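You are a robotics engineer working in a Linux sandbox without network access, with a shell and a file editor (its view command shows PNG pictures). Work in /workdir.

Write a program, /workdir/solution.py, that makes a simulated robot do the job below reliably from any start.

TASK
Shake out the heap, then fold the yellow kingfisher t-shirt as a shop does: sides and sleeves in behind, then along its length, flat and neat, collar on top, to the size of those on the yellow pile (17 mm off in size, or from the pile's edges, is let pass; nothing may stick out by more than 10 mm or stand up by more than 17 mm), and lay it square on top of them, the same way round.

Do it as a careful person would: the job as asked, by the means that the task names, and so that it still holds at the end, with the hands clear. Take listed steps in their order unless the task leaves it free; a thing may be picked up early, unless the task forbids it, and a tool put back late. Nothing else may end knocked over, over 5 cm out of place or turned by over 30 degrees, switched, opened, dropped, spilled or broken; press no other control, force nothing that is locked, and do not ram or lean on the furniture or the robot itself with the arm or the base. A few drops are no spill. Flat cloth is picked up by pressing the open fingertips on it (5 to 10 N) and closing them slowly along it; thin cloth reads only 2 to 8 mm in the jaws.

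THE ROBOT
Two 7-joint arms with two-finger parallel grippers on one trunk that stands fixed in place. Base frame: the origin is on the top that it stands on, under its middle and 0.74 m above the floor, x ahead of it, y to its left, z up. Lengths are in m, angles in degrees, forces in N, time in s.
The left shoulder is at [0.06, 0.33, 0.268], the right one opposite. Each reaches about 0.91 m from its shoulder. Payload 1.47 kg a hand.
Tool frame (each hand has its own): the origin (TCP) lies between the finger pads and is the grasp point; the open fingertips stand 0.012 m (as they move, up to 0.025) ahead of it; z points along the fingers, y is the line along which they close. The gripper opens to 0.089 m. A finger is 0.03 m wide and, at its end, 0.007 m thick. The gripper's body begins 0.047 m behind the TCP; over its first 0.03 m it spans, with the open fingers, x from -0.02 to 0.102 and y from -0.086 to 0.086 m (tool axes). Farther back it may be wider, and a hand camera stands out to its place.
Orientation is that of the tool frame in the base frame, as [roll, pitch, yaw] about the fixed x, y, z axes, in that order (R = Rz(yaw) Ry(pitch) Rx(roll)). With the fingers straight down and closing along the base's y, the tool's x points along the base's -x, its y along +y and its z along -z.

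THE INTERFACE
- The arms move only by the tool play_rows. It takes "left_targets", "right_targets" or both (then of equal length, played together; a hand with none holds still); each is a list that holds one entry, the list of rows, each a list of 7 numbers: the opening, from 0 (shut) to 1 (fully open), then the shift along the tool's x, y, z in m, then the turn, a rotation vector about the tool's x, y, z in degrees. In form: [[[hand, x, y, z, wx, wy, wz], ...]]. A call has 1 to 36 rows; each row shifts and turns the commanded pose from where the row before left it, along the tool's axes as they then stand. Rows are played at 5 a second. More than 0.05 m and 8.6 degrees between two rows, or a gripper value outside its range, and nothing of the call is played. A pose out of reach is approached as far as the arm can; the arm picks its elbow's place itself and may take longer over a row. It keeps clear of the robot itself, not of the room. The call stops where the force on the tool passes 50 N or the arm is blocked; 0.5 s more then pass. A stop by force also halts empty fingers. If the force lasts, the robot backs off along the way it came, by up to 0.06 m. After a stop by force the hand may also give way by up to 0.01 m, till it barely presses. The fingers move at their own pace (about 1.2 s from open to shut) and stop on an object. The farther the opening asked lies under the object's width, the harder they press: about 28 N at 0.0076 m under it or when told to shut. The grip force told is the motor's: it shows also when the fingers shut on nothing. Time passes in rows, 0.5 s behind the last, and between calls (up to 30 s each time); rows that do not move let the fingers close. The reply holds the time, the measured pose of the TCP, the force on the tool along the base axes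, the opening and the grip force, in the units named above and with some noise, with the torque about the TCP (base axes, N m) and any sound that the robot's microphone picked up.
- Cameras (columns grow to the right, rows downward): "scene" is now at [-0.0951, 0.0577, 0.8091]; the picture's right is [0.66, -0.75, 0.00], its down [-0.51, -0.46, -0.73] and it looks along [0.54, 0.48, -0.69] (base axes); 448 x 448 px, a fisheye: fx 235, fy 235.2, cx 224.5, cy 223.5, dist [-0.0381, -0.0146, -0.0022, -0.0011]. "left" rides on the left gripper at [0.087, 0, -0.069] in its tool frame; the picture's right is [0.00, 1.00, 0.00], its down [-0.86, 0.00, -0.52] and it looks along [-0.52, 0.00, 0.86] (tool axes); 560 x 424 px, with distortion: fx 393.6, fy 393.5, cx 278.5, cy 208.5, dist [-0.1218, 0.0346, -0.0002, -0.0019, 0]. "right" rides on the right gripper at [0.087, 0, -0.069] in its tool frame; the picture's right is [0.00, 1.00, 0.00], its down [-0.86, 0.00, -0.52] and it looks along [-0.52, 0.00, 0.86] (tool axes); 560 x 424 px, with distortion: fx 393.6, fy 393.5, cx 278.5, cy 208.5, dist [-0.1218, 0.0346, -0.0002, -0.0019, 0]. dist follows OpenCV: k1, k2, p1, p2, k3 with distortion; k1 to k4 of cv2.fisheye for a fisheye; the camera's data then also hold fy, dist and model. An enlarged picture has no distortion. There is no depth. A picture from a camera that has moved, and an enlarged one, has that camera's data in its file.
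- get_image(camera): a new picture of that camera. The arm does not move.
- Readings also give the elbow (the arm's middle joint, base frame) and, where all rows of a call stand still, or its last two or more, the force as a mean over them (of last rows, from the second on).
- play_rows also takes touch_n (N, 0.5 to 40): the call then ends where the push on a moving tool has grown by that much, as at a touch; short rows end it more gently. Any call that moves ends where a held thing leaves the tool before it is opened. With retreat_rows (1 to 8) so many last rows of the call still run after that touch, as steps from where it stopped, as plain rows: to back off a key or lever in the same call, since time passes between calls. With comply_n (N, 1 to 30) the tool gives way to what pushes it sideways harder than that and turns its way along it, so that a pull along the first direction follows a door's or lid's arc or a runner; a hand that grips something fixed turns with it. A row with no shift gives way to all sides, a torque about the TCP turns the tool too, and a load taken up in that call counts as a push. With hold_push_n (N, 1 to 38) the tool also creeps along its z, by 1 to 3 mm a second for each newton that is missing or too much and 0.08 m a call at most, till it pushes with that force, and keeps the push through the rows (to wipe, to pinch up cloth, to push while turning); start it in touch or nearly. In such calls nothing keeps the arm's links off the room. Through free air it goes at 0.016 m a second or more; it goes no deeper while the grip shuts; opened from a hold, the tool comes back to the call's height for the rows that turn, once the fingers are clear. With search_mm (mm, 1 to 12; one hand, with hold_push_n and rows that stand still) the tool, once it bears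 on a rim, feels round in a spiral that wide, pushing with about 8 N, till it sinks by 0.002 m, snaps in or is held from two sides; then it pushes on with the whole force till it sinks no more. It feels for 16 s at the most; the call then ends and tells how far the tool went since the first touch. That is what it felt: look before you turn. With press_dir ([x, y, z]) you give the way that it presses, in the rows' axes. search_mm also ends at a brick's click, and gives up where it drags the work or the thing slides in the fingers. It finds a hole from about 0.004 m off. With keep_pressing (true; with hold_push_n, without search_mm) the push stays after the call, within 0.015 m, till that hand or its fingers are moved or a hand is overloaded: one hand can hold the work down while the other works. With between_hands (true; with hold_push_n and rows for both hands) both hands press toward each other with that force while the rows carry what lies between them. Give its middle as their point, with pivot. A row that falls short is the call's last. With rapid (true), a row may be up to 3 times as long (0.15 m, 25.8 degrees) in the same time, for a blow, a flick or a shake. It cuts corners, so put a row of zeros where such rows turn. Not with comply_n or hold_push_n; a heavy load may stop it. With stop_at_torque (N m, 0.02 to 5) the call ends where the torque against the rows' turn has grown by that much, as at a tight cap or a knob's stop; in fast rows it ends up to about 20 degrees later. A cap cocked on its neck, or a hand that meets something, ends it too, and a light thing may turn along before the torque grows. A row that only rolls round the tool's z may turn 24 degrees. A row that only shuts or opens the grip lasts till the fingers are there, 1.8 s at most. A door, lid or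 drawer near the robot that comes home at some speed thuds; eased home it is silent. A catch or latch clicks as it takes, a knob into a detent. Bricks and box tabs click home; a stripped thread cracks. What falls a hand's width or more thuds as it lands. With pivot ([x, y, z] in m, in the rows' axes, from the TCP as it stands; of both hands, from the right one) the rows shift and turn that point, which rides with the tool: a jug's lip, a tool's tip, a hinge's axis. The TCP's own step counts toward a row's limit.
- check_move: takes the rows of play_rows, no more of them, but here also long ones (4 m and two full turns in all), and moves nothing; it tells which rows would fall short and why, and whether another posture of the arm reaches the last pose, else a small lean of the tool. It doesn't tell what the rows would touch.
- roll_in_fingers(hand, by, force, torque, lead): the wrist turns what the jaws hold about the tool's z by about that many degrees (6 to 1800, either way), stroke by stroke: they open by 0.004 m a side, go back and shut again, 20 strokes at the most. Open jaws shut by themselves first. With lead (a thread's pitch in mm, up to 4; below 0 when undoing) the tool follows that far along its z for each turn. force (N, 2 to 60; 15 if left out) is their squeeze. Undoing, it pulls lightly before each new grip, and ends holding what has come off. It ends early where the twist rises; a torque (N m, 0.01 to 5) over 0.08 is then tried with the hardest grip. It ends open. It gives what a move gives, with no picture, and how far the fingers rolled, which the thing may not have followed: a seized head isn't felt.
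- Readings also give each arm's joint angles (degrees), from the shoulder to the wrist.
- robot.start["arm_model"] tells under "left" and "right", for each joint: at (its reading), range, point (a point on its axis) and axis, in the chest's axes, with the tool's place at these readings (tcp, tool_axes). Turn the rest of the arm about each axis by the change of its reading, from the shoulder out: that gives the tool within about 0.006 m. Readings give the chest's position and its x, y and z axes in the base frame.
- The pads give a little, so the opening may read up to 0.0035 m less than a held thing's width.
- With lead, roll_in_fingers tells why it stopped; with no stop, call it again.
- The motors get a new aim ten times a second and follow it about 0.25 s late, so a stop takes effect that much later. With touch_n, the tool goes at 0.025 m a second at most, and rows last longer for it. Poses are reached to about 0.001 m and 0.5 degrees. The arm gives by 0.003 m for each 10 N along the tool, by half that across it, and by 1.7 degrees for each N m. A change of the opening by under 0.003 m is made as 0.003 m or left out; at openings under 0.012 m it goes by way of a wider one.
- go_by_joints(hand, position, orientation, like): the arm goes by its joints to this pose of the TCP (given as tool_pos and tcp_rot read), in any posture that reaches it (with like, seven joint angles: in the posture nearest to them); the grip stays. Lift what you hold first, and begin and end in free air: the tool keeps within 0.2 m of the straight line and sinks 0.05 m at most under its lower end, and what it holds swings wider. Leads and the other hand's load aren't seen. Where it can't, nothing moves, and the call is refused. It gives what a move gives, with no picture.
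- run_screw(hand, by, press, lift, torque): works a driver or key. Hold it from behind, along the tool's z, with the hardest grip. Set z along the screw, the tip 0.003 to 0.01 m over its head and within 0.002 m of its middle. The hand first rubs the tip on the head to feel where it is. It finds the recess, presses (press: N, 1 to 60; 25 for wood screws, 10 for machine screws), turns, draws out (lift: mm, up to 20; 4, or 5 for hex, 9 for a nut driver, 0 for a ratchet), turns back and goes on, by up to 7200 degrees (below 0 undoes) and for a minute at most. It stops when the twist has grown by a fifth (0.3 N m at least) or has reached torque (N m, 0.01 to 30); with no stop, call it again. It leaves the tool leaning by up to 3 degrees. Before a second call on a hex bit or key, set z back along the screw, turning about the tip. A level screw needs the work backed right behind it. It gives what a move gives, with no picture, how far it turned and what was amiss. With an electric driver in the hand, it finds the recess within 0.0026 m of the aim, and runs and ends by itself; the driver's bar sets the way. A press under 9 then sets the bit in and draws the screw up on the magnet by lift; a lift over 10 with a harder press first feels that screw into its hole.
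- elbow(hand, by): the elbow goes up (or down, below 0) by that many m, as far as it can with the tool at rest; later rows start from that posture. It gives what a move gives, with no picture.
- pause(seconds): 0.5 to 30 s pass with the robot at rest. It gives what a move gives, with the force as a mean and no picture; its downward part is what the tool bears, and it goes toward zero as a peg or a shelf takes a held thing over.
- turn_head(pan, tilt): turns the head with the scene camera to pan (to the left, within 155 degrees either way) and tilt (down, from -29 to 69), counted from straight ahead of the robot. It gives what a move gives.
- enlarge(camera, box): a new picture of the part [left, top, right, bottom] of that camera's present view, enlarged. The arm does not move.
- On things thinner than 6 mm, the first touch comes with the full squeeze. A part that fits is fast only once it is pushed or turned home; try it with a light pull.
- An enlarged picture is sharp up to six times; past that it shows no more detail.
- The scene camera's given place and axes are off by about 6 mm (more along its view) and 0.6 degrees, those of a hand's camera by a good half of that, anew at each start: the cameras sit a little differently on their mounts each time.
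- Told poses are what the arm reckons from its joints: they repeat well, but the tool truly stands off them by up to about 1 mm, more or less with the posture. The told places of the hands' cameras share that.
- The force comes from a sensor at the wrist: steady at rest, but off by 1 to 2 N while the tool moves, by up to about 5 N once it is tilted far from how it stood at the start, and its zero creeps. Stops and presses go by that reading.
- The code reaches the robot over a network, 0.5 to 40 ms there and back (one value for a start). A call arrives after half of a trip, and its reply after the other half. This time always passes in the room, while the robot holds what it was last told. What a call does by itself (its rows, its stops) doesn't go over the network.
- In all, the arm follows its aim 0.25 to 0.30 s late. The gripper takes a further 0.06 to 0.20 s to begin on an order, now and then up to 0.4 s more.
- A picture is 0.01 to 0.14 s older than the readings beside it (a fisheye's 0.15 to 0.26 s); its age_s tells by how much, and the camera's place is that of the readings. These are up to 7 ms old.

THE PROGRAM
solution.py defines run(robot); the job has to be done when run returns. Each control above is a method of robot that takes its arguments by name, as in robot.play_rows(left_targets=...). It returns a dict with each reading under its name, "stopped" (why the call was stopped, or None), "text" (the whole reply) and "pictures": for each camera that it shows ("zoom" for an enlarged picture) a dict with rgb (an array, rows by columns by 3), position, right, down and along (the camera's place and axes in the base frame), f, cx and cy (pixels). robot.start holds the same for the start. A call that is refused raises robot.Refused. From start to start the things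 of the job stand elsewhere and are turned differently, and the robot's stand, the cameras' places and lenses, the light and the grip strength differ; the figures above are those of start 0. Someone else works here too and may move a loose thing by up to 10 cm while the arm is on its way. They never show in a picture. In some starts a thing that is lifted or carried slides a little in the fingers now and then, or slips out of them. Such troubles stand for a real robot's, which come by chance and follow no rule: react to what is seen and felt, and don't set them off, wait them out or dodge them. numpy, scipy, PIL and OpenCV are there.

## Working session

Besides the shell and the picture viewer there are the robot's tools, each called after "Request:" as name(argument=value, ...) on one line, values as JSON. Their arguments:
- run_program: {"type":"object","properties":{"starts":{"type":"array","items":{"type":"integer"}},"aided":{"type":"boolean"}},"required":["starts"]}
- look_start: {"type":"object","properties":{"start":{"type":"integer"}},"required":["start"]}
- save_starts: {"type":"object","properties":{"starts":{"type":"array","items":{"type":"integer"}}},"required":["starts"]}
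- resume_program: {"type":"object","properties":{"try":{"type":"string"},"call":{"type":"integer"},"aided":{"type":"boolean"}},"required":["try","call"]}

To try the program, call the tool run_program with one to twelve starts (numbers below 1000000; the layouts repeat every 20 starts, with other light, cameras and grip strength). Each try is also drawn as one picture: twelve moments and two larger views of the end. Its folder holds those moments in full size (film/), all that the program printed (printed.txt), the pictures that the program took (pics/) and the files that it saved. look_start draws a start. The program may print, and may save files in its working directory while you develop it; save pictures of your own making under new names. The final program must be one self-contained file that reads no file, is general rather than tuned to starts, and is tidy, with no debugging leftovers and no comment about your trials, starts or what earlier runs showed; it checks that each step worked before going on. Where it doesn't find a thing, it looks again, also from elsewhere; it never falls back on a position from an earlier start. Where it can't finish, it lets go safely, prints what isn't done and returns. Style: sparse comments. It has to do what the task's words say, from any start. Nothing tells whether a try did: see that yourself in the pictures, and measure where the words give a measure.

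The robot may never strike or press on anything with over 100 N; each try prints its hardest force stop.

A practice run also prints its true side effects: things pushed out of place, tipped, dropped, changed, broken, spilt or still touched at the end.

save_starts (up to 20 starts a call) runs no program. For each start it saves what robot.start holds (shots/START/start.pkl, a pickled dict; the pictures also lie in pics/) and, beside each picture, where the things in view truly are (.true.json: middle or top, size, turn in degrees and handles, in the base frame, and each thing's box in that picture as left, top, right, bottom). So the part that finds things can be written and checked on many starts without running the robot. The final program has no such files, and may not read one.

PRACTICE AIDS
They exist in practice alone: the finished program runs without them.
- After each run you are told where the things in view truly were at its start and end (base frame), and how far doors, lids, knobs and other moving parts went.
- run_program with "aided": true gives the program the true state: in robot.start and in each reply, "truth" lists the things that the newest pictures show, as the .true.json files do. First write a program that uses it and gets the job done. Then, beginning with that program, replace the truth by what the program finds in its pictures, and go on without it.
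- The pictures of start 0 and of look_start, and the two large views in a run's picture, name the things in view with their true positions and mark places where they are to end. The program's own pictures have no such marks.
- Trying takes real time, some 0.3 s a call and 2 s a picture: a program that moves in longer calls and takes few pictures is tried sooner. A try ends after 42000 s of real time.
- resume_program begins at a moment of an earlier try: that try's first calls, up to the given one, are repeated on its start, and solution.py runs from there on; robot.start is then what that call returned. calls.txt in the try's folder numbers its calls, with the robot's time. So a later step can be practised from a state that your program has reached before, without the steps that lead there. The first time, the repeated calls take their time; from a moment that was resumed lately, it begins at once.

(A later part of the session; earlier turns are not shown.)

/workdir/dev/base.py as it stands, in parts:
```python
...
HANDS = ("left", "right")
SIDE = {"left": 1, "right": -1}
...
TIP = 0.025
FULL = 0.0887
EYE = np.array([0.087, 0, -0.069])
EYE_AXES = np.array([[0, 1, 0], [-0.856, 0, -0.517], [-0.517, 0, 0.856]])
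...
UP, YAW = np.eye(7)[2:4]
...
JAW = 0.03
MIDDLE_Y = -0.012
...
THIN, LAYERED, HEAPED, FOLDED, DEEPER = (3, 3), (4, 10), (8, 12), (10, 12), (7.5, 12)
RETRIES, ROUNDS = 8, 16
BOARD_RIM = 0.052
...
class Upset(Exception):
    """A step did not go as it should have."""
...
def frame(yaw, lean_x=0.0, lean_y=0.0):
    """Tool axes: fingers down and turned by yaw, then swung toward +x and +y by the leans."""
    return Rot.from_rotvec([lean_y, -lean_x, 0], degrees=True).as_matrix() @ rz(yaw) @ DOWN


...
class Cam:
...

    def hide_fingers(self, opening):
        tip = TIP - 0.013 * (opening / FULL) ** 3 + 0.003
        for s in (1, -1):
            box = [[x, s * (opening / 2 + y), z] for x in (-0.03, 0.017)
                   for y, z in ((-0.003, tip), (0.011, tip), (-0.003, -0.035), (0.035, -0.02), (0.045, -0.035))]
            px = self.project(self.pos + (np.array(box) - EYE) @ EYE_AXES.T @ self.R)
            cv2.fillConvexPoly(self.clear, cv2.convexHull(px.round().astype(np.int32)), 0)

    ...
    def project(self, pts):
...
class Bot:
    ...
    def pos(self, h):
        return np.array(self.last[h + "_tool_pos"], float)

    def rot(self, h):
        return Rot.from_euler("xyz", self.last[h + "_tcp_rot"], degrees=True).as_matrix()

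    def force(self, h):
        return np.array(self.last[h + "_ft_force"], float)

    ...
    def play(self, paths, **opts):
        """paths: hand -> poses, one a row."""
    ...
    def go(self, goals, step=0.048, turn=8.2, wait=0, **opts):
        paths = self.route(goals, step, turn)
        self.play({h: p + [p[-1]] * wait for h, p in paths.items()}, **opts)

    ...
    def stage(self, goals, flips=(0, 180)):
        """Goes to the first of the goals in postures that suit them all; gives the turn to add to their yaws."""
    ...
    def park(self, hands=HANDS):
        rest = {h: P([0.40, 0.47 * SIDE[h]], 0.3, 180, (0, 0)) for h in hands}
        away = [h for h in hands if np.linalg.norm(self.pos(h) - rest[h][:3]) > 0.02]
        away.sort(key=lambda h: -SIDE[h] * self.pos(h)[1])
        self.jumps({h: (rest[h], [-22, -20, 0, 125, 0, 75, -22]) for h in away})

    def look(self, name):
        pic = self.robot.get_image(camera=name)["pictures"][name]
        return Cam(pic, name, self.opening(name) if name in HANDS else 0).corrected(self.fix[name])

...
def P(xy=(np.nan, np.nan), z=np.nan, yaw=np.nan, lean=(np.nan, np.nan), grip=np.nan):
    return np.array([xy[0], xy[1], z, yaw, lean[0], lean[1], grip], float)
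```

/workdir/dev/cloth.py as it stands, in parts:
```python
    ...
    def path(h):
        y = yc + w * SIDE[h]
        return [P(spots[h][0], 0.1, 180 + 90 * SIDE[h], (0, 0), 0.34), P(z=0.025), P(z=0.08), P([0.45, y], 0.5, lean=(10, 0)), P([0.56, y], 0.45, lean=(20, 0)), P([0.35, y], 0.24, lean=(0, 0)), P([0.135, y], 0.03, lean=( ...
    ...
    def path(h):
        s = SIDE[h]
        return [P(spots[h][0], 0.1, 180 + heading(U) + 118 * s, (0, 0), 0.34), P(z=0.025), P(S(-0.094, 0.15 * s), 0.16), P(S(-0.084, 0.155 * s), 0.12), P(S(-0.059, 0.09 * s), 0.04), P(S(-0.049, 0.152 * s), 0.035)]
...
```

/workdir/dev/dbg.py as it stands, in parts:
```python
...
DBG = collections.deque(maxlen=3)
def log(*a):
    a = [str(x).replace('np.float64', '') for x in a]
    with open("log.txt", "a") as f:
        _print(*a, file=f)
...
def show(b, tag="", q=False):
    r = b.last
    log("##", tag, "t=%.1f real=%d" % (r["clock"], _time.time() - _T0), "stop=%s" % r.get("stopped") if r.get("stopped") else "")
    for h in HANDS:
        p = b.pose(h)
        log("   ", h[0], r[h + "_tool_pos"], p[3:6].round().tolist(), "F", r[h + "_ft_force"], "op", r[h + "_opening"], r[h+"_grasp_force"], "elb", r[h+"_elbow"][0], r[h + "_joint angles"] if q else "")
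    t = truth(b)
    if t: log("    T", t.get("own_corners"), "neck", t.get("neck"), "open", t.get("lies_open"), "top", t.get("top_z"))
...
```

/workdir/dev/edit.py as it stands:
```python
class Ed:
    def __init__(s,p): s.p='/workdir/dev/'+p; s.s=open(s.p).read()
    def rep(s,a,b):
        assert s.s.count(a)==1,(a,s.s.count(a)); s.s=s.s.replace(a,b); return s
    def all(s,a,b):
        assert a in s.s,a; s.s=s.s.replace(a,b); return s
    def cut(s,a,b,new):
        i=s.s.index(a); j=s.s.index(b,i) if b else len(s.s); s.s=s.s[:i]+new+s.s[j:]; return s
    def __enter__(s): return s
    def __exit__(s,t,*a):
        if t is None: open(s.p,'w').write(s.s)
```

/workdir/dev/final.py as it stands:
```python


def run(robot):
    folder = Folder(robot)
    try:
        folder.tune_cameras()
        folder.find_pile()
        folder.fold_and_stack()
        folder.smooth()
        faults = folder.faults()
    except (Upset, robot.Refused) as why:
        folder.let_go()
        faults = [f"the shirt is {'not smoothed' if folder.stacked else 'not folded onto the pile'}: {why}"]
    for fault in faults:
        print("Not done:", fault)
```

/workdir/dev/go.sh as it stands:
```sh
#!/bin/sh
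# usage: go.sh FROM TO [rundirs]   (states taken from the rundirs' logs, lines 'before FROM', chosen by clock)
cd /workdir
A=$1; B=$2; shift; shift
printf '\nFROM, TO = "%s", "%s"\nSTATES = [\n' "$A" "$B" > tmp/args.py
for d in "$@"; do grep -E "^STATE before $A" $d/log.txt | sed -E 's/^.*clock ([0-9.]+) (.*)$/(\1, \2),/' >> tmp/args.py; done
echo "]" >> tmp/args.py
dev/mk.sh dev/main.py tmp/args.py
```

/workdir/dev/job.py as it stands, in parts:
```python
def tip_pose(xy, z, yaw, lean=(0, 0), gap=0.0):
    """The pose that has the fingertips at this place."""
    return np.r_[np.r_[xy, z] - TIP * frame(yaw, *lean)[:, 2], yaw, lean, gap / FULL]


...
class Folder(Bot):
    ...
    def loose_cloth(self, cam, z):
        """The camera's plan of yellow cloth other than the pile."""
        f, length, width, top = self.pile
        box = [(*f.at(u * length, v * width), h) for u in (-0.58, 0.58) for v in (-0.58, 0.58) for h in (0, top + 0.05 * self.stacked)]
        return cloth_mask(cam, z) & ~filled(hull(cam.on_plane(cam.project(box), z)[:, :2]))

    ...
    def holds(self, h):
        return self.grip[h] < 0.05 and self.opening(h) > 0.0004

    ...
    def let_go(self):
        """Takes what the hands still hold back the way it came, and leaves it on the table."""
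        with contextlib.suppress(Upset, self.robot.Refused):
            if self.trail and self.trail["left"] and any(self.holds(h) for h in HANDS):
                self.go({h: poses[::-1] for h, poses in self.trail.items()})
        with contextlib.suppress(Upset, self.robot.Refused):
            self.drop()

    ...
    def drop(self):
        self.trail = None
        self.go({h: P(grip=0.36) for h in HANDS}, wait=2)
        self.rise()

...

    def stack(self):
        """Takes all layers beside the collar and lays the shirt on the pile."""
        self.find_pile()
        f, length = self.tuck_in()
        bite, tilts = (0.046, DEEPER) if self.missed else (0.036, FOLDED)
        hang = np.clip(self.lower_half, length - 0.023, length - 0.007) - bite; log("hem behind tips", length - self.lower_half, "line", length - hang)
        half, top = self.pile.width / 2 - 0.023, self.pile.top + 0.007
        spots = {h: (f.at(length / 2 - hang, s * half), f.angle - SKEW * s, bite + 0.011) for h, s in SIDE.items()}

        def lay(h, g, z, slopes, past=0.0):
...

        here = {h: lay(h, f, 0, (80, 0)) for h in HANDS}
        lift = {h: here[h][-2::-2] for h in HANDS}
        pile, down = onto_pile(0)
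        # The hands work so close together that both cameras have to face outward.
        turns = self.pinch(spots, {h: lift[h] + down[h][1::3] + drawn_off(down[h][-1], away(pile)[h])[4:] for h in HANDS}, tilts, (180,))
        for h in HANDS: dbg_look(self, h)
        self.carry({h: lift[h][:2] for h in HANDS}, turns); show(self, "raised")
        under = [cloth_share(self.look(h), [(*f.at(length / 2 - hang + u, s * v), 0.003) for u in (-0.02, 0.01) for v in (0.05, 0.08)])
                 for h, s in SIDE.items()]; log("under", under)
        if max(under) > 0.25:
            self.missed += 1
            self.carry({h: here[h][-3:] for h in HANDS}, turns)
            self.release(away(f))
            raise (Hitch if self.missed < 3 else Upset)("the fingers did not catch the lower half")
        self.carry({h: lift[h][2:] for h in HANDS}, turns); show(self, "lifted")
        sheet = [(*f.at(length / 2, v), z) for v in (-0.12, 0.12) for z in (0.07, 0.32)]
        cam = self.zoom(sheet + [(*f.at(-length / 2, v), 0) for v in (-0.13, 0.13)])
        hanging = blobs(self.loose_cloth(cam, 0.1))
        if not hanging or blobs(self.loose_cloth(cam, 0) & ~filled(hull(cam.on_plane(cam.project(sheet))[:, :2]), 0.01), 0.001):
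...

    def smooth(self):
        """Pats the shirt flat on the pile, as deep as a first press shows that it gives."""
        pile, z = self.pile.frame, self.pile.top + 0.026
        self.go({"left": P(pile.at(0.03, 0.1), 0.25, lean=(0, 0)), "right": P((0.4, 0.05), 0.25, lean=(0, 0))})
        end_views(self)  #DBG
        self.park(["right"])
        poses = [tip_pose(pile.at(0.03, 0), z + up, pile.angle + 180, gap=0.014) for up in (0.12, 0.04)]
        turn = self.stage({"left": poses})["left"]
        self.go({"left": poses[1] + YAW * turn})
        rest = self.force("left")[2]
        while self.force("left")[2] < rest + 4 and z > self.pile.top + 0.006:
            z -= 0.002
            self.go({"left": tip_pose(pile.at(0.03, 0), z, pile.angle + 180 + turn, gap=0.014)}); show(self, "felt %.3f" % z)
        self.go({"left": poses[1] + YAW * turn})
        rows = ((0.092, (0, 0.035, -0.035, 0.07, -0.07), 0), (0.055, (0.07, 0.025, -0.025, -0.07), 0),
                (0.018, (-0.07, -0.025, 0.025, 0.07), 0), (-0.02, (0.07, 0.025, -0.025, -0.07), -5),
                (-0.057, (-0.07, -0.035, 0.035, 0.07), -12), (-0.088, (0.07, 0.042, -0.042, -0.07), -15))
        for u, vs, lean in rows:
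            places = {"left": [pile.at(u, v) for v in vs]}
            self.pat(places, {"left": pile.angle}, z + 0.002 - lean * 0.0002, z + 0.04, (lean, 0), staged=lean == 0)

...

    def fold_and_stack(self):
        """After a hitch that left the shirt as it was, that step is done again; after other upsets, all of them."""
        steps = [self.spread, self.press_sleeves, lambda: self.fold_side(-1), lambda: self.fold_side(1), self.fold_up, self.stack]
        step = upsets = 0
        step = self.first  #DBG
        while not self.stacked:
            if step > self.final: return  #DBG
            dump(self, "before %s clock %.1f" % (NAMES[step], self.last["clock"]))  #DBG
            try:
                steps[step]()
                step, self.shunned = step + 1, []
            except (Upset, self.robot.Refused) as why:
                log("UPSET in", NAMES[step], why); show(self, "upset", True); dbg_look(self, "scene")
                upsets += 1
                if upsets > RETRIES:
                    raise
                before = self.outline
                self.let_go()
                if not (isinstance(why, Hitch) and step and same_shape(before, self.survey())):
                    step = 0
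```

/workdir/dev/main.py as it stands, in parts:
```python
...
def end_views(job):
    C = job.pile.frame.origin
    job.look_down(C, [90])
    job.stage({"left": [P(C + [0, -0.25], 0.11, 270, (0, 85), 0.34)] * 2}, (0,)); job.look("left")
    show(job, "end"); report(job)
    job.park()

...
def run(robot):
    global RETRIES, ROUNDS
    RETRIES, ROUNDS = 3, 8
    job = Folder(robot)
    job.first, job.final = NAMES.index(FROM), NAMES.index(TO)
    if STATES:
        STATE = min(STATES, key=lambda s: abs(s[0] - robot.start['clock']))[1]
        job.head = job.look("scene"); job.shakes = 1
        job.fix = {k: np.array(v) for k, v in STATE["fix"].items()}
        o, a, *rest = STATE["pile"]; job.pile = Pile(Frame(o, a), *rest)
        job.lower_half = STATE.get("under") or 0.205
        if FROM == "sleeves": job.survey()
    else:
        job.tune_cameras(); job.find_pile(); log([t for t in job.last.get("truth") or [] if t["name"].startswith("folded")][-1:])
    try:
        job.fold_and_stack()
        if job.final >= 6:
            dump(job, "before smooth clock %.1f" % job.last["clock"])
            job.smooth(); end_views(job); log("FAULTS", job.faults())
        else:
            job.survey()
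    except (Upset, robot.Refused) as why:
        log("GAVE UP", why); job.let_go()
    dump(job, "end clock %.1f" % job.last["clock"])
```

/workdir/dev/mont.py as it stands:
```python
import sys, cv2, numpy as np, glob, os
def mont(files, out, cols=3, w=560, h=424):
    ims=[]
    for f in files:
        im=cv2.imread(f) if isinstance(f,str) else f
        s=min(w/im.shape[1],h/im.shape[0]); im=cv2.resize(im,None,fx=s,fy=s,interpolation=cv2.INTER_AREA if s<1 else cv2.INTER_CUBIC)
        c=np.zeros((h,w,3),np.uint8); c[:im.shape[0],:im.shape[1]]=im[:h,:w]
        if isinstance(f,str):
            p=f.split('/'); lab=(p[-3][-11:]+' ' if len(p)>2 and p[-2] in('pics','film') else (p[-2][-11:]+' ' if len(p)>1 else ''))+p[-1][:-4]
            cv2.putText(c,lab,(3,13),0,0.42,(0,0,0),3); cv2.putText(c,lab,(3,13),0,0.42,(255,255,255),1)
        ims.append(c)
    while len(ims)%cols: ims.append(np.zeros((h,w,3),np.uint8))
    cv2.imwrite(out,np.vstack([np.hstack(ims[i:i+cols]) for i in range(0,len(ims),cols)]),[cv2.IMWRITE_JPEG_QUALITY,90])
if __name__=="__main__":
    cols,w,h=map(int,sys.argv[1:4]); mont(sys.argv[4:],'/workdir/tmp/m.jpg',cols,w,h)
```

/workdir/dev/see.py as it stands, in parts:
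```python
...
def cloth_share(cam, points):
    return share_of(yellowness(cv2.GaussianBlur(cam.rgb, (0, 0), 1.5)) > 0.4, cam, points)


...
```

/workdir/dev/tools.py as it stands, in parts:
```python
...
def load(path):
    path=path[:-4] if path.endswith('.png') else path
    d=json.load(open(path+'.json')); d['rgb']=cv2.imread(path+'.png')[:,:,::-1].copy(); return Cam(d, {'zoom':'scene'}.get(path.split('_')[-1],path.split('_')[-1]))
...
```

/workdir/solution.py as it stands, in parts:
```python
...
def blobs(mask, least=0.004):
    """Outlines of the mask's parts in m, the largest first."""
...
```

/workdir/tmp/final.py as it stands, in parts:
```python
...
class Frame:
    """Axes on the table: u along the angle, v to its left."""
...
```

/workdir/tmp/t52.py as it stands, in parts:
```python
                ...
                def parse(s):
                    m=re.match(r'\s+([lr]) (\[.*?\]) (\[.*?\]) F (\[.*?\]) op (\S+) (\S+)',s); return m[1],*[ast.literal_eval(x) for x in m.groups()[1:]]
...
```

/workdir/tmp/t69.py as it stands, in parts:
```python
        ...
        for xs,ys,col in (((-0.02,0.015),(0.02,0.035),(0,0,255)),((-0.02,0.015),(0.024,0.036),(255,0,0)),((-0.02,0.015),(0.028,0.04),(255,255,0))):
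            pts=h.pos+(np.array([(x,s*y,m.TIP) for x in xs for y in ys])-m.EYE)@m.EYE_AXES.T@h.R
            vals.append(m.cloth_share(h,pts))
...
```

```bash
cd /workdir && sed -n 126,307p dev/see.py
```

```text
def cells(points):
    return tuple(np.round((points - CORNER) / CELL).astype(int).T)


def filled(outline, grow=0.0):
    mask = np.zeros(CELLS, np.uint8)
    pts = np.round((outline - CORNER) / CELL).astype(np.int32)[:, ::-1].copy()
    cv2.fillPoly(mask, [pts], 1)
    if grow:
        cv2.polylines(mask, [pts], True, int(grow > 0), int(2 * abs(grow) / CELL))
    return mask > 0


def hull(points):
    corners = cv2.convexHull(points.astype(np.float32))[:, 0]
    return np.vstack([np.linspace(a, b, int(np.linalg.norm(b - a) / CELL) + 1, endpoint=False)
                      for a, b in zip(corners, np.roll(corners, -1, 0))])


def raised(points, z):
    return np.c_[points, np.full(len(points), z)]


def cloth_mask(cam, z):
    score, known = plan_view(cam, yellow(cam), z)
    return (score > 0) & known


def on_board(cam, outline, z):
    rgb, known = plan_view(cam, cam.rgb, z)
    ring = rgb[filled(outline, 0.015) & ~filled(outline, 0.005) & known]
    return len(ring) > 0 and np.mean(ring[:, 0] > 0.97 * ring[:, 1]) > 0.5


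def bare_share(cam, region, z):
    """How much of the region shows a colour other than the shirts'."""
    rgb, known = plan_view(cam, cam.rgb, z)
    bare = ~cloth_mask(cam, z) & (np.ptp(rgb, axis=2) > 0.15 * rgb.max(2)) & (rgb.max(2) > 45)
    return (bare & region & known).sum() / max((region & known).sum(), 1)


def same_shape(a, b):
    """Whether two outlines differ by little more than a shift and a turn."""
    a, b = (o - GRID[filled(o)].mean(0) for o in (hull(a), hull(b)))
    turned = [Frame((0, 0), angle).of(a) for angle in range(-30, 31, 2)]
    return min(max(cKDTree(p).query(q)[0].max() for p, q in ((t, b), (b, t))) for t in turned) < 0.018


def height_of(top, other, outline, z):
    """Height at which two cameras agree best on what the first shows inside the outline."""
    px = top.project(raised(GRID[filled(outline, -0.015)][::7], z))
    tints = [cv2.GaussianBlur(yellowness(c.rgb), (0, 0), 1) for c in (top, other)]

    def sample(k, at):
        return ndimage.map_coordinates(tints[k], at.T[::-1], order=1, mode="nearest")

    heights = np.arange(0.0, 0.15, 0.001)
    fits = [np.corrcoef(sample(0, px), sample(1, other.project(top.on_plane(px, h))))[0, 1] for h in heights]
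    log("height", heights[np.argmax(fits)], max(fits))
    return heights[np.argmax(fits)]


class Frame:
    """Axes on the table: u along the angle, v to its left."""

    def __init__(self, origin, angle):
        self.origin, self.angle = np.array(origin, float), angle
        self.U, self.V = unit(angle), unit(angle + 90)

    def at(self, u, v):
        return self.origin + u * self.U + v * self.V

    def of(self, xy):
        return (np.asarray(xy) - self.origin) @ np.array([self.U, self.V]).T


def edge_line(uv, side, low, high):
    """Slope and offset of the outline's left (1) or right (-1) edge between two values of u."""
    u = np.arange(low, high, 0.004)
    v = np.array([side * (side * uv[np.abs(uv[:, 0] - at) < 0.002, 1]).max(initial=-1) for at in u])
    keep = np.abs(v) < 1
    if keep.sum() < 4:
        raise Upset("the shirt does not have the expected outline")
    for _ in range(3):
        line = np.polyfit(u[keep], v[keep], 1)
        off = np.abs(np.polyval(line, u) - v)
        keep = off <= max(0.0015, np.percentile(off, 70))
    return line


def folded_shirt(cam, outline, z):
    """Middle and axis (from the collar to the fold, where the bird lies), length and width of a folded shirt."""
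    middle, (a, b), angle = cv2.minAreaRect(outline.astype(np.float32))
    f = Frame(middle, nearest(angle + 90 * (b > a), 0, 180))
    bird = GRID[filled(outline) & (plan_view(cam, blue(cam), z)[0] > 0.5)]
    f = Frame(middle, f.angle + 180 * (f.of(bird)[:, 0].sum() < 0))
    uv = f.of(outline)
    slopes = [edge_line(uv, s, -0.075, 0.085)[0] for s in (1, -1)] + [-edge_line(uv[:, ::-1], 1, -0.07, 0.07)[0]]
    f = Frame(middle, nearest(f.angle + math.degrees(np.median(slopes)), 0))
    uv = f.of(outline)
    left, right = (edge_line(uv, s, -0.075, 0.085)[1] for s in (1, -1))
    fold, tips = edge_line(uv[:, ::-1], 1, -0.07, 0.07)[1], uv[:, 0].min()
    return Frame(f.at((fold + tips) / 2, (left + right) / 2), f.angle), fold - tips, left - right


def edge_at(uv, side, u, reach=0.01):
    return np.polyval(edge_line(uv, side, u - reach, u + reach + 1e-6), u)


def bulge(uv, side):
    """How far something pokes out of a folded shirt's side, and the place on that side where it does."""
    line = edge_line(uv, side, -0.075, 0.1)
    u, v = uv[(uv[:, 0] > -0.08) & (uv[:, 0] < 0.1)].T
    out = side * (v - np.polyval(line, u))
    at = u[out > out.max() - 0.002].mean()
    return out.max(), at, np.polyval(line, at)


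def corners_of(outline, reach=25, widest=128):
    """Indices of the outline's outward corners."""
    back, ahead = (np.roll(outline, k, 0) - outline for k in (reach, -reach))
    turn = back[:, 0] * ahead[:, 1] - back[:, 1] * ahead[:, 0]
    angle = np.degrees(np.arctan2(np.abs(turn), (back * ahead).sum(1)))
    angle[~filled(outline)[cells(outline + (back + ahead) / 3)]] = 180
    angle += 1e-6 * np.arange(len(angle))
    return np.flatnonzero((angle < widest) & (angle == ndimage.minimum_filter1d(angle, 2 * reach, mode="wrap")))


def find_hem(outline):
    """Frame at the middle of a straight edge as long as the hem, with u into the cloth, and half its length."""
    inside = GRID[filled(outline)][::5]
    best, found = 0.26, None
    for a, b in itertools.permutations(outline[np.union1d(corners_of(outline), corners_of(outline, 45))], 2):
        half = np.linalg.norm(a - b) / 2
        if not 0.85 < half / HEM_HALF < 1.08:
            continue
        f = Frame((a + b) / 2, heading(a - b) - 90)
        u, v = f.of(inside).T
        band = (u > 0) & (u < 0.07) & (np.abs(v) < half)
        stray = (u < 0.07) & (np.abs(v) < half + 0.08) & ~band
        misfit = abs(1 - (band.sum() - stray.sum()) * 5 * CELL**2 / (0.14 * half)) + abs(1 - half / HEM_HALF)
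        if misfit < best:
            best, found = misfit, (f, half)
    log("hem misfit", round(best, 2))
    return found


def body_of(outline, upto):
    """Frame at the middle of the near edge, along the sides as far as u = upto; the width and the length."""
    f = Frame((outline[:, 0].min(), outline[:, 1].mean()), 0)
    for _ in range(3):
        left, right = (edge_line(f.of(outline), s, 0.025, upto) for s in (1, -1))
        f = Frame(f.at(0, (left[1] + right[1]) / 2), f.angle + math.degrees(math.atan((left[0] + right[0]) / 2)))
        width = np.polyval(left - right, upto / 2)
        f = Frame(f.at(edge_at(f.of(outline)[:, ::-1], -1, 0, 0.4 * width), 0), f.angle)
    return f, width, f.of(outline)[:, 0].max()


def far_ends(outline, clearance, hem, kept):
    """Two corners for the left and the right hand, each with the heading into the cloth.

    These are the cuffs if the hem is known; else the corner at the place `kept` and the one that hung
    lowest, which lies farthest ahead or behind; else those farthest apart.
    """
    points = outline[::3]
    worth = np.zeros(len(points))
    worth[corners_of(outline, 15, 135) // 3] = 0.03
    worth[corners_of(outline, 25, 115) // 3] = 0.07
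    worth = ndimage.maximum_filter1d(worth, 7, mode="wrap") - (points[:, 0] > 0.535) - (points[:, 0] < 0.12)
    worth -= clearance(points) < 0.025
    left, right = (worth - (np.linalg.norm(points - SHOULDER[h], axis=1) < 0.25) for h in HANDS)
    apart = points[:, None] - points
    score = np.linalg.norm(apart, axis=2)
    if hem:
        score = np.abs(apart @ hem[0].V)
    elif kept is not None:
        pair = np.abs(points[:, :1] - kept[0]) - np.linalg.norm(points - kept, axis=1)
        score = np.maximum(pair, pair.T) - (score < 0.17)
    score += left[:, None] + right - (apart @ unit(80) < 0)
    inside = GRID[filled(outline)]
    ends = points[list(np.unravel_index(np.argmax(score), score.shape))]
    return [(p, heading(inside[np.linalg.norm(inside - p, axis=1) < 0.035].mean(0) - p)) for p in ends]
```

```bash
cd /workdir && grep -h "felt" runs/048_*/log.txt | awk '{print $1,$2,$3}' | sort | uniq -c | head -20; grep -h "^height" runs/048_*/log.txt | head -8; cp dev/job.py tmp/job_055b.py; cat > tmp/e.py <<'EOF'
import sys; sys.path.insert(0,'/workdir/dev')
from edit import Ed
with Ed('job.py') as e:
    e.rep('''        under = [cloth_share(self.look(h), [(*f.at(length / 2 - hang + u, s * v), 0.003) for u in (-0.02, 0.01) for v in (0.05, 0.08)])
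                 for h, s in SIDE.items()]; log("under", under)
        if max(under) > 0.25:
''','''        if any([self.hem_is_loose(h, Frame(f.at(length / 2 - hang, 0), f.angle)) for h in HANDS]):
''')
    e.rep('''    def stack(self):
''','''    def hem_is_loose(self, h, line):
        """Whether cloth still lies where the hand has pinched, or hangs beside its outer finger."""
        cam, s = self.look(h), SIDE[h]
        under = [(*line.at(u, s * v), 0.003) for u in (-0.02, 0.01) for v in (0.05, 0.08)]
        beside = cam.from_tool([(x, -s * y, TIP) for x in (-0.02, 0.015) for y in (0.02, 0.035)])
        log("under, beside", h, cloth_share(cam, under), cloth_share(cam, beside))
        return cloth_share(cam, under) > 0.25 or cloth_share(cam, beside) > 0.1

    def stack(self):
''')
    e.rep("if any([self.hem_is_loose(h, Frame(f.at(length / 2 - hang, 0), f.angle)) for h in HANDS]):","if any(self.hem_is_loose(h, Frame(f.at(length / 2 - hang, 0), f.angle)) for h in HANDS):")
    e.cut('''    def smooth(self):''','''        rows = ((0.092''','''    def feel_top(self, gap):
        """Lowers the left hand onto the shirt on the pile; gives the height of its tips and its yaw."""
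        at, yaw, z = self.pile.frame.at(0.03, 0), self.pile.frame.angle + 180, self.pile.top + 0.026
        self.park(["right"])
        yaw += self.stage({"left": [tip_pose(at, z + up, yaw, gap=gap) for up in (0.12, 0.04)]})["left"]
        self.go({"left": tip_pose(at, z + 0.04, yaw, gap=gap)})
        rest = self.force("left")[2]
        while self.force("left")[2] < rest + 4 and z > self.pile.top + 0.006:
            z -= 0.002
            self.go({"left": tip_pose(at, z, yaw, gap=gap)}); show(self, "felt %.3f" % z)
        return z

    def smooth(self):
        """Pats the shirt flat on the pile, as deep as a first press shows that it gives."""
        pile = self.pile.frame
        self.go({"left": P(pile.at(0.03, 0.1), 0.25, lean=(0, 0)), "right": P((0.4, 0.05), 0.25, lean=(0, 0))})
        end_views(self)  #DBG
        z = self.feel_top(0.014)
        self.go({"left": self.aim["left"] + 0.055 * UP})
''')
    e.rep("gives the height of its tips and its yaw","gives the height of its tips")
    e.rep('''    def fold_and_stack(self):
''','''    def take_off(self):
        """Pinches a badly laid shirt up from the pile and heaps it before the trunk."""
        if self.feel_top(JAW) > self.pile.top + 0.007:
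            self.play({"left": [np.r_[self.aim["left"][:6], JAW / FULL * t] for t in np.r_[np.arange(7, 1, -1) / 8, 0, 0]]}); show(self, "taken", True)
            if not self.holds("left"):
                raise Upset("it could not be taken off again")
            self.go({"left": [P(z=0.2), P(z=0.5), P((0.4, 0.05), 0.5), P((0.4, MIDDLE_Y), 0.35), P((0.33, MIDDLE_Y), 0.08)]}, 0.03)
        self.drop()
        self.stacked = False

    def fold_and_stack(self):
''')
    e.rep("if upsets > RETRIES:","if upsets > RETRIES or self.last[\"clock\"] > PATIENCE:")
with Ed('base.py') as e:
    e.rep("RETRIES, ROUNDS = 8, 16","RETRIES, ROUNDS, PATIENCE = 8, 16, 2400")
    e.rep("px = self.project(self.pos + (np.array(box) - EYE) @ EYE_AXES.T @ self.R)","px = self.project(self.from_tool(box))")
    e.rep('''    def hide_fingers(self, opening):
''','''    def from_tool(self, points):
        return self.pos + (np.array(points) - EYE) @ EYE_AXES.T @ self.R

    def hide_fingers(self, opening):
''')
with Ed('final.py') as e:
    e.cut("        folder.fold_and_stack()","    for fault in faults",'''        faults = folder.attempt()
        if faults:
            folder.take_off()
            faults = folder.attempt()
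    except (Upset, robot.Refused) as why:
        folder.let_go()
        faults = [f"the shirt is not {'flat and square on' if folder.stacked else 'folded onto'} the pile: {why}"]
''')
with Ed('job.py') as e:
    e.s=e.s.rstrip('\n')+'''

    def attempt(self):
        self.fold_and_stack()
        self.smooth()
        return self.faults()
'''
with Ed('main.py') as e:
    e.rep('''    try:
        job.fold_and_stack()
''','''    try:
        if FROM == "views":
            RETRIES, ROUNDS = 8, 16
            job.stacked = True; log("FAULTS", job.faults()); job.take_off(); job.first = 0
        job.fold_and_stack()
''')
EOF
python3 tmp/e.py && python3 dev/strip.py tmp/final_new.py; cat tmp/s723/log.txt; cat dev/dbg.py
```

```text
      1 ## felt 0.060
      1 ## felt 0.061
      3 ## felt 0.062
      4 ## felt 0.063
      3 ## felt 0.064
      5 ## felt 0.065
      3 ## felt 0.066
      4 ## felt 0.067
      1 ## felt 0.068
      4 ## felt 0.069
      1 ## felt 0.070
      2 ## felt 0.071
      1 ## felt 0.072
      2 ## felt 0.073
      1 ## felt 0.074
height 0.045 0.9951666550727047
height 0.045 0.8536714079783375
height 0.042 0.9793864288032051
height 0.045 0.8312832100076121
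height 0.051000000000000004 0.9791952261065182
height 0.05 0.8743007054851192
height 0.043000000000000003 0.9946756230787214
height 0.041 0.8365729014062842
1287 lines; longest 141
STATE before stack clock 255.0 {'fix': {'scene': [0.005921, 0.00107, -0.003422, 0.019265, -0.004377, 0.009335], 'left': [-0.000771, 0.004023, -0.000486, 0.00283, -0.005378, 0.001988], 'right': [0.00079, -0.001469, 0.00914, 0.002074, -0.002186, -0.003045]}, 'pile': [[0.34, 0.417], 14.0, 0.2215, 0.181, 0.045], 'under': 0.208}

import time as _time, pickle as _pickle
_T0 = _time.time()
_STARTS = {0: [0.5007, -0.003, 0.3144], 1: [0.4618, -0.0264, 0.3261], 2: [0.4627, 0.0064, 0.3609], 3: [0.3878, -0.0519, 0.3375], 4: [0.4627, -0.0102, 0.3358], 5: [0.3859, -0.066, 0.3247], 6: [0.4627, -0.0012, 0.3509], 7: [0.3903, -0.0321, 0.3118], 8: [0.3898, -0.0339, 0.3165], 9: [0.3858, -0.0645, 0.2943], 10: [0.384, -0.0782, 0.3371], 11: [0.4601, -0.046, 0.3534], 12: [0.3847, -0.0723, 0.3281], 13: [0.4584, -0.0595, 0.2746], 14: [0.4626, -0.0163, 0.364], 15: [0.5016, -0.0277, 0.2801], 16: [0.4628, -0.008, 0.2821], 17: [0.4625, -0.0178, 0.3654], 18: [0.389, -0.0469, 0.2867], 19: [0.3897, -0.0384, 0.3253]}
_print = print
DBG = collections.deque(maxlen=3)
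def log(*a):
    a = [str(x).replace('np.float64', '') for x in a]
    with open("log.txt", "a") as f:
        _print(*a, file=f)
def which(robot):
    p = np.array(robot.start["right_tool_pos"])
    return min(_STARTS, key=lambda i: np.linalg.norm(p - _STARTS[i]))
def truth(b):
    for t in (b.last.get("truth") or []):
        if "kingfisher" in t.get("name", ""):
            return t
def show(b, tag="", q=False):
    r = b.last
    log("##", tag, "t=%.1f real=%d" % (r["clock"], _time.time() - _T0), "stop=%s" % r.get("stopped") if r.get("stopped") else "")
    for h in HANDS:
        p = b.pose(h)
        log("   ", h[0], r[h + "_tool_pos"], p[3:6].round().tolist(), "F", r[h + "_ft_force"], "op", r[h + "_opening"], r[h+"_grasp_force"], "elb", r[h+"_elbow"][0], r[h + "_joint angles"] if q else "")
    t = truth(b)
    if t: log("    T", t.get("own_corners"), "neck", t.get("neck"), "open", t.get("lies_open"), "top", t.get("top_z"))
MODEL = {'left': {'at': [48.9, -33.88, -26.42, 123.46, -14.38, 87.72, -152.88], 'range': [[-175.0, 175.0], [-116.0, 118.0], [-175.0, 175.0], [-3.0, 181.0], [-175.0, 175.0], [-95.0, 178.0], [-175.0, 175.0]], 'point': [[0.06, 0.33, 0.0], [0.06, 0.33, 0.0], [-0.0474, 0.4531, 0.2433], [-0.0041, 0.439, 0.2695], [0.3121, 0.2989, 0.3303], [0.3121, 0.2989, 0.3303], [0.3796, 0.2643, 0.2332]], 'axis': [[0.0, 0.0, -1.0], [0.7536, 0.6574, 0.0], [0.3664, -0.42, -0.8303], [0.4321, 0.8671, -0.248], [-0.8895, 0.4551, 0.0414], [0.4555, 0.8903, 0.0002], [0.0014, -0.0009, 1.0]], 'slides': [False, False, False, False, False, False, False], 'tcp': [0.3794, 0.2645, 0.0834], 'tool_axes': [[-1.0, -0.0005, 0.0014], [-0.0005, 1.0, 0.0009], [-0.0014, 0.0009, -1.0]]}, 'right': {'at': [25.79, 4.89, 11.9, 95.12, -0.98, 80.08, -142.15], 'range': [[-175.0, 175.0], [-116.0, 118.0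], [-175.0, 175.0], [-3.0, 181.0], [-175.0, 175.0], [-95.0, 178.0], [-175.0, 175.0]], 'point': [[0.06, -0.33, 0.0], [0.06, -0.33, 0.0], [0.0825, -0.3191, 0.292], [0.1239, -0.2871, 0.2876], [0.4018, -0.0731, 0.305], [0.4018, -0.0731, 0.305], [0.4618, -0.0265, 0.208]], 'axis': [[0.0, 0.0, 1.0], [-0.4351, 0.9004, 0.0], [0.0768, 0.0371, 0.9964], [-0.6107, 0.7917, 0.0176], [0.7781, 0.6041, -0.1721], [-0.6131, 0.79, 0.0008], [-0.0004, 0.0007, -1.0]], 'slides': [False, False, False, False, False, False, False], 'tcp': [0.4617, -0.0264, 0.0582], 'tool_axes': [[-1.0, 0.0006, 0.0004], [0.0006, 1.0, 0.0007], [-0.0004, 0.0007, -1.0]]}}
def dbg_look(b, h):
    b.look(h)
```

```bash
cd /workdir && sed -i 's/pts=h.pos+(np.array(\[(x,s\*y,m.TIP) for x in xs for y in ys\])-m.EYE)@m.EYE_AXES.T@h.R/pts=pos+(np.array([(x,s*y,m.TIP) for x in xs for y in ys])-m.EYE)@m.EYE_AXES.T@R/; s/if 1:/if max(vals)>0.001:/' tmp/t69.py && python3 tmp/t69.py runs/048_* runs/049_* runs/055_* runs/050_* runs/051_* runs/054_* | grep -v "\[0. 0. 0.\]"
```

```text
055_start833 191 right [0.44 0.28 0.07] [ 0.2   0.19 -0.96]
050_start723 192 left [0.68 0.55 0.31] [ 0.19 -0.19 -0.96]
050_start723 225 left [0.89 0.82 0.6 ] [ 0.2  -0.18 -0.96]
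050_start723 258 left [0.99 0.97 0.83] [ 0.21 -0.17 -0.96]
050_start723 290 left [0.92 0.88 0.69] [ 0.21 -0.17 -0.96]
050_start723 291 right [0.02 0.   0.  ] [ 0.2   0.18 -0.96]
051_start723 201 left [0.03 0.   0.  ] [ 0.2  -0.19 -0.96]
054_start723 193 left [0.57 0.44 0.21] [ 0.2  -0.18 -0.96]
```

View /workdir/tmp/m.jpg

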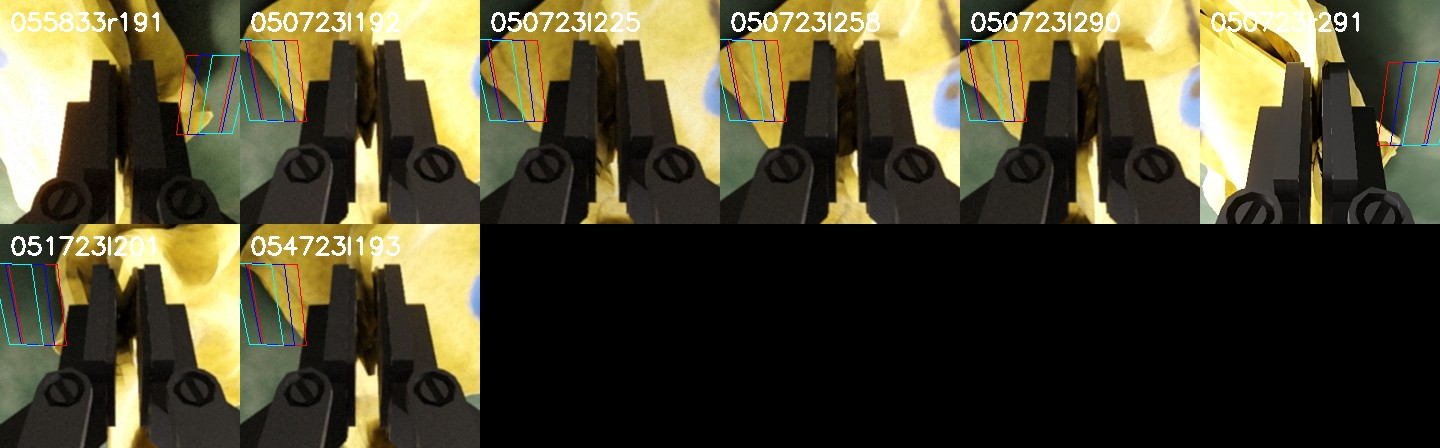

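```bash
cd /workdir && grep -h "^under" runs/04[58]_*/log.txt | cut -c1-80 | tr '\n' ' '; cat > tmp/e.py <<'EOF'
import sys; sys.path.insert(0,'/workdir/dev')
from edit import Ed
with Ed('job.py') as e:
    e.rep("beside = cam.from_tool([(x, -s * y, TIP) for x in (-0.02, 0.015) for y in (0.02, 0.035)])","beside = [self.pos(h) + self.rot(h) @ (x, -s * y, TIP) for x in (-0.02, 0.015) for y in (0.02, 0.035)]")
    e.rep("cloth_share(cam, beside) > 0.1","cloth_share(cam, beside) > 0.15")
    e.rep('''        if self.feel_top(JAW) > self.pile.top + 0.007:
''','''        if not blobs(self.loose_cloth(self.look("scene"), 0.005), 0.02):
            self.feel_top(JAW)
''')
with Ed('base.py') as e:
    e.rep("px = self.project(self.from_tool(box))","px = self.project(self.pos + (np.array(box) - EYE) @ EYE_AXES.T @ self.R)")
    e.rep('''    def from_tool(self, points):
        return self.pos + (np.array(points) - EYE) @ EYE_AXES.T @ self.R

''','')
EOF
python3 tmp/e.py && python3 dev/strip.py tmp/final_new.py; mkdir -p tmp/s833; python3 - <<'EOF'
import pickle
fix=pickle.load(open('/workdir/runs/055_start833/fix.pkl','rb'))
st=dict(fix={k:v.round(6).tolist() for k,v in fix.items()},pile=[[0.338,0.424],4.0,0.2215,0.181,0.045],under=0.208)
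open('/workdir/tmp/s833/log.txt','w').write('STATE before views clock 385.3 %r\nSTATE before stack clock 285.3 %r\n'%(st,st))
EOF
dev/go.sh views views tmp/s833 && tail -5 solution.py | cut -c1-200; python3 -c "import ast;ast.parse(open('solution.py').read())"
```

```text
under [(1.0), (0.11580086580086581)] under [(0.061504533202646414), (0.014073287307488051)] under [(0.0), (0.0)] under [(0.0006850879196163508), (0.0)] under [(0.0), (0.035211267605633804)] under [(0.04024191672481973), (0.0939183987682833)] under [(0.0), (0.0)] under [(0.0), (0.001188495364868077)] under [(0.0), (0.029396984924623115)] under [(0.0), (0.0)] under [(0.0), (0.0)] under [(0.0), (0.00246669955599408)] under [(0.0), (0.0)] under [(0.0), (0.001125872551227201)] under [(0.0), (0.0)] 1285 lines; longest 141

FROM, TO = "views", "views"
STATES = [
(385.3, {'fix': {'scene': [-0.003796, 0.000397, -0.00796, 0.009223, -0.003407, -0.010966], 'left': [-0.000855, -0.003052, 0.002596, -0.001815, 0.000498, -0.00265], 'right': [-0.001213, -0.000989, -0.0
]
```

Request:
resume_program(try="055_start833", call=193, aided=true)

```text
start 833: the program ran to its end; ended at 861 s after 261 calls; force stops 0; side effects: none; picture: runs/056_start833/film.png
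truly, at the start (base frame, m): yellow kingfisher t-shirt middle [0.299, 0.087, 0.032], its own corners (two of the hem, then the upper outer ends) [[0.295, 0.166, 0.001], [0.304, 0.094, 0.001], [0.201, 0.038, 0.001], [0.376, 0.142, 0.001]], the middle of its top edge [0.277, 0.003, 0.005], 20% lying open; folded yellow t-shirt middle [0.338, 0.424, 0.043], turned 94.0 degrees; folded yellow t-shirt middle [0.326, 0.417, 0.022], turned 91.0 degrees; shirt ware board middle [0.333, 0.419, 0.006], turned 93.0 degrees
truly, at the end (base frame, m): yellow kingfisher t-shirt middle [0.348, 0.426, 0.065], its own corners (two of the hem, then the upper outer ends) [[0.275, 0.397, 0.061], [0.255, 0.449, 0.057], [0.335, 0.357, 0.062], [0.315, 0.49, 0.07]], the middle of its top edge [0.231, 0.426, 0.055], 26% lying open; folded yellow t-shirt middle [0.338, 0.424, 0.043], turned 94.0 degrees; folded yellow t-shirt middle [0.326, 0.418, 0.022], turned 91.0 degrees; shirt ware board middle [0.333, 0.419, 0.006], turned 93.0 degrees
```

```bash
cd /workdir; grep -v "^    \|^stage\|^wood" runs/056_start833/log.txt | cut -c1-170 | grep -v "pressed\|## shut\|felt\|STATE" | head -150; cp runs/055_start833/fix.pkl runs/056_start833/; python3 tmp/ev.py runs/056_start833
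```

```text
over [0.0142 0.0032 0.001  0.016 ] 0.027026346913611315
FAULTS []
## taken t=407.9 real=2058 
## survey t=423.3 real=2187 
flat? [ 0.2768 -0.0115] 6.5 0.1543 0.2012 0.0771
hem misfit 0.26
   rooms [0.03  0.031 0.068] links 0.068
## stretched 0.236 t=451.2 real=2339 
cuff print share 0.0
## cuffs laid t=458.4 real=2390 
## survey t=466.6 real=2417 
flat? [0.2784 0.1928] -82.0 0.1154 0.4348 0.0264
hem misfit 0.26
   rooms [0.021 0.031 0.156] links 0.189
## still closing t=482.6 real=2467 
## still closing t=483.7 real=2483 
## stretched 0.144 t=489.3 real=2544 
cuff print share 0.0
## cuffs laid t=496.5 real=2609 
## survey t=505.0 real=2644 
flat? [ 0.282  -0.2056] 78.4 0.2071 0.349 0.0632
hem misfit 0.26
   rooms [0.039 0.033 0.023] links 0.023
## stretched 0.190 t=532.0 real=2801 
cuff print share 0.0
## cuffs laid t=539.3 real=2875 
## survey t=548.1 real=2916 
flat? [ 0.2444 -0.0678] 1.0 0.3169 0.3143 0.069
hem misfit 0.14
shy 0.004176964899531836
   rooms [0.031 0.022 0.064] links 0.076
print share 0.011655602290579234
## hem laid t=569.1 real=3051 
## survey t=577.3 real=3083 
flat? [ 0.0933 -0.014 ] -1.3 0.3204 0.4348 0.0094
   rooms [0.05  0.041 0.22 ] links 0.257
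## patted t=592.2 real=3119 
## survey t=597.0 real=3125 
side -1 [ 0.0932 -0.0141] -1.2 0.3204 0.4352 line [ 0.1212 -0.1022] [ 0.4612 -0.1071]
clearance 0.5297811124239711
droop 0.0
past base 10.766757716089927
   cuff [ 0.3488 -0.2214] hem [ 0.0181 -0.1378]
   rooms [0.02  0.061 0.066] links 0.111
   rooms [0.03  0.061 0.061] links 0.104
   rooms [0.03  0.064 0.061] links 0.109
   rooms [0.03  0.063 0.061] links 0.111
   rooms [0.02  0.046 0.031] links 0.063
## folded t=611.9 real=3200 
## patted t=628.7 real=3282 
## survey t=635.9 real=3289 
side 1 [0.094 0.021] -1.5 0.2514 0.434 line [0.1253 0.072 ] [0.4648 0.0537]
clearance 0.0793007005489954
droop 0.0
past base 0.0
   cuff [0.3441 0.1969] hem [0.019  0.1037]
   rooms [0.068 0.019 0.091] links 0.091
   rooms [0.068 0.021 0.072] links 0.072
   rooms [0.071 0.021 0.086] links 0.095
   rooms [0.07  0.021 0.087] links 0.111
   rooms [0.05  0.012 0.053] links 0.058
## folded t=651.5 real=3379 
## patted t=668.8 real=3466 
## survey t=675.4 real=3474 
strip [ 0.0942 -0.0159] -2.6 0.1702 0.4346 [(0.02, (0.0821), (-0.0848)), (0.1, (0.0846), (-0.087)), (0.2, (0.0867), (-0.0851)), (0.3, (0.0848), (-0.0826)), (0.35, (0.0829
lines {'left': (0.034), 'right': (0.034)}
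   rooms [0.016 0.015 0.026] links 0.08
## drawn t=691.3 real=3553 
hem now [ 0.26242004 -0.03354199] -1.6840562387502198 0.001411840356118912
## collar folded t=695.7 real=3608 
## survey t=707.4 real=3636 
before crease [ 0.24100781 -0.03220425] -1.9409610352932416 0.21882521853363265
## patted t=722.3 real=3704 
height 0.048 0.8410922405372202
pile [0.3357 0.4223] 2.9 [0.2143 0.1811 0.048 ]
## survey t=732.5 real=3715 
package [ 0.3515 -0.0356] -0.8 0.1735 0.2218
bulge 0.0013 0.012 -0.086 right
hem behind tips 0.024456774050729074 line 0.059
   rooms [0.014 0.004 0.035] links 0.039
## raised t=752.2 real=3803 
under, beside left 0.00047732696897374703 0.0
under, beside right 0.0017557060446450965 0.0
## lifted t=754.8 real=3839 
lay turned by -2.5896193394373737
## laid t=763.3 real=3994 
## released t=766.2 real=4029 
## end t=783.5 real=4046 
REPORT pile [0.338, 0.424, 0.043] 94.0 corners [[98.0, -89.0], [109.0, 83.0], [-100.0, 79.0], [-99.0, -73.0]] neck [-108.    8.] own [[-64.0, -23.0], [-80.0, 28.0], [-8.0
## patted t=805.1 real=4193 
## patted t=812.2 real=4237 
## patted t=819.0 real=4281 
## patted t=827.2 real=4335 
## patted t=834.8 real=4390 
## patted t=842.4 real=4430 
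## end t=851.4 real=4439 
REPORT pile [0.338, 0.424, 0.043] 94.0 corners [[103.0, -88.0], [113.0, 81.0], [-98.0, 83.0], [-100.0, -76.0]] neck [-107.    9.] own [[-65.0, -23.0], [-81.0, 31.0], [-8.
over [ 0.0091  0.004   0.0068 -0.0022] 0.027757487216946677
FAULTS []
056_start833 pic 499 u -117  115 v  -89   94 W 184 L 232 [179, 178, 179, 177, 168] 
```

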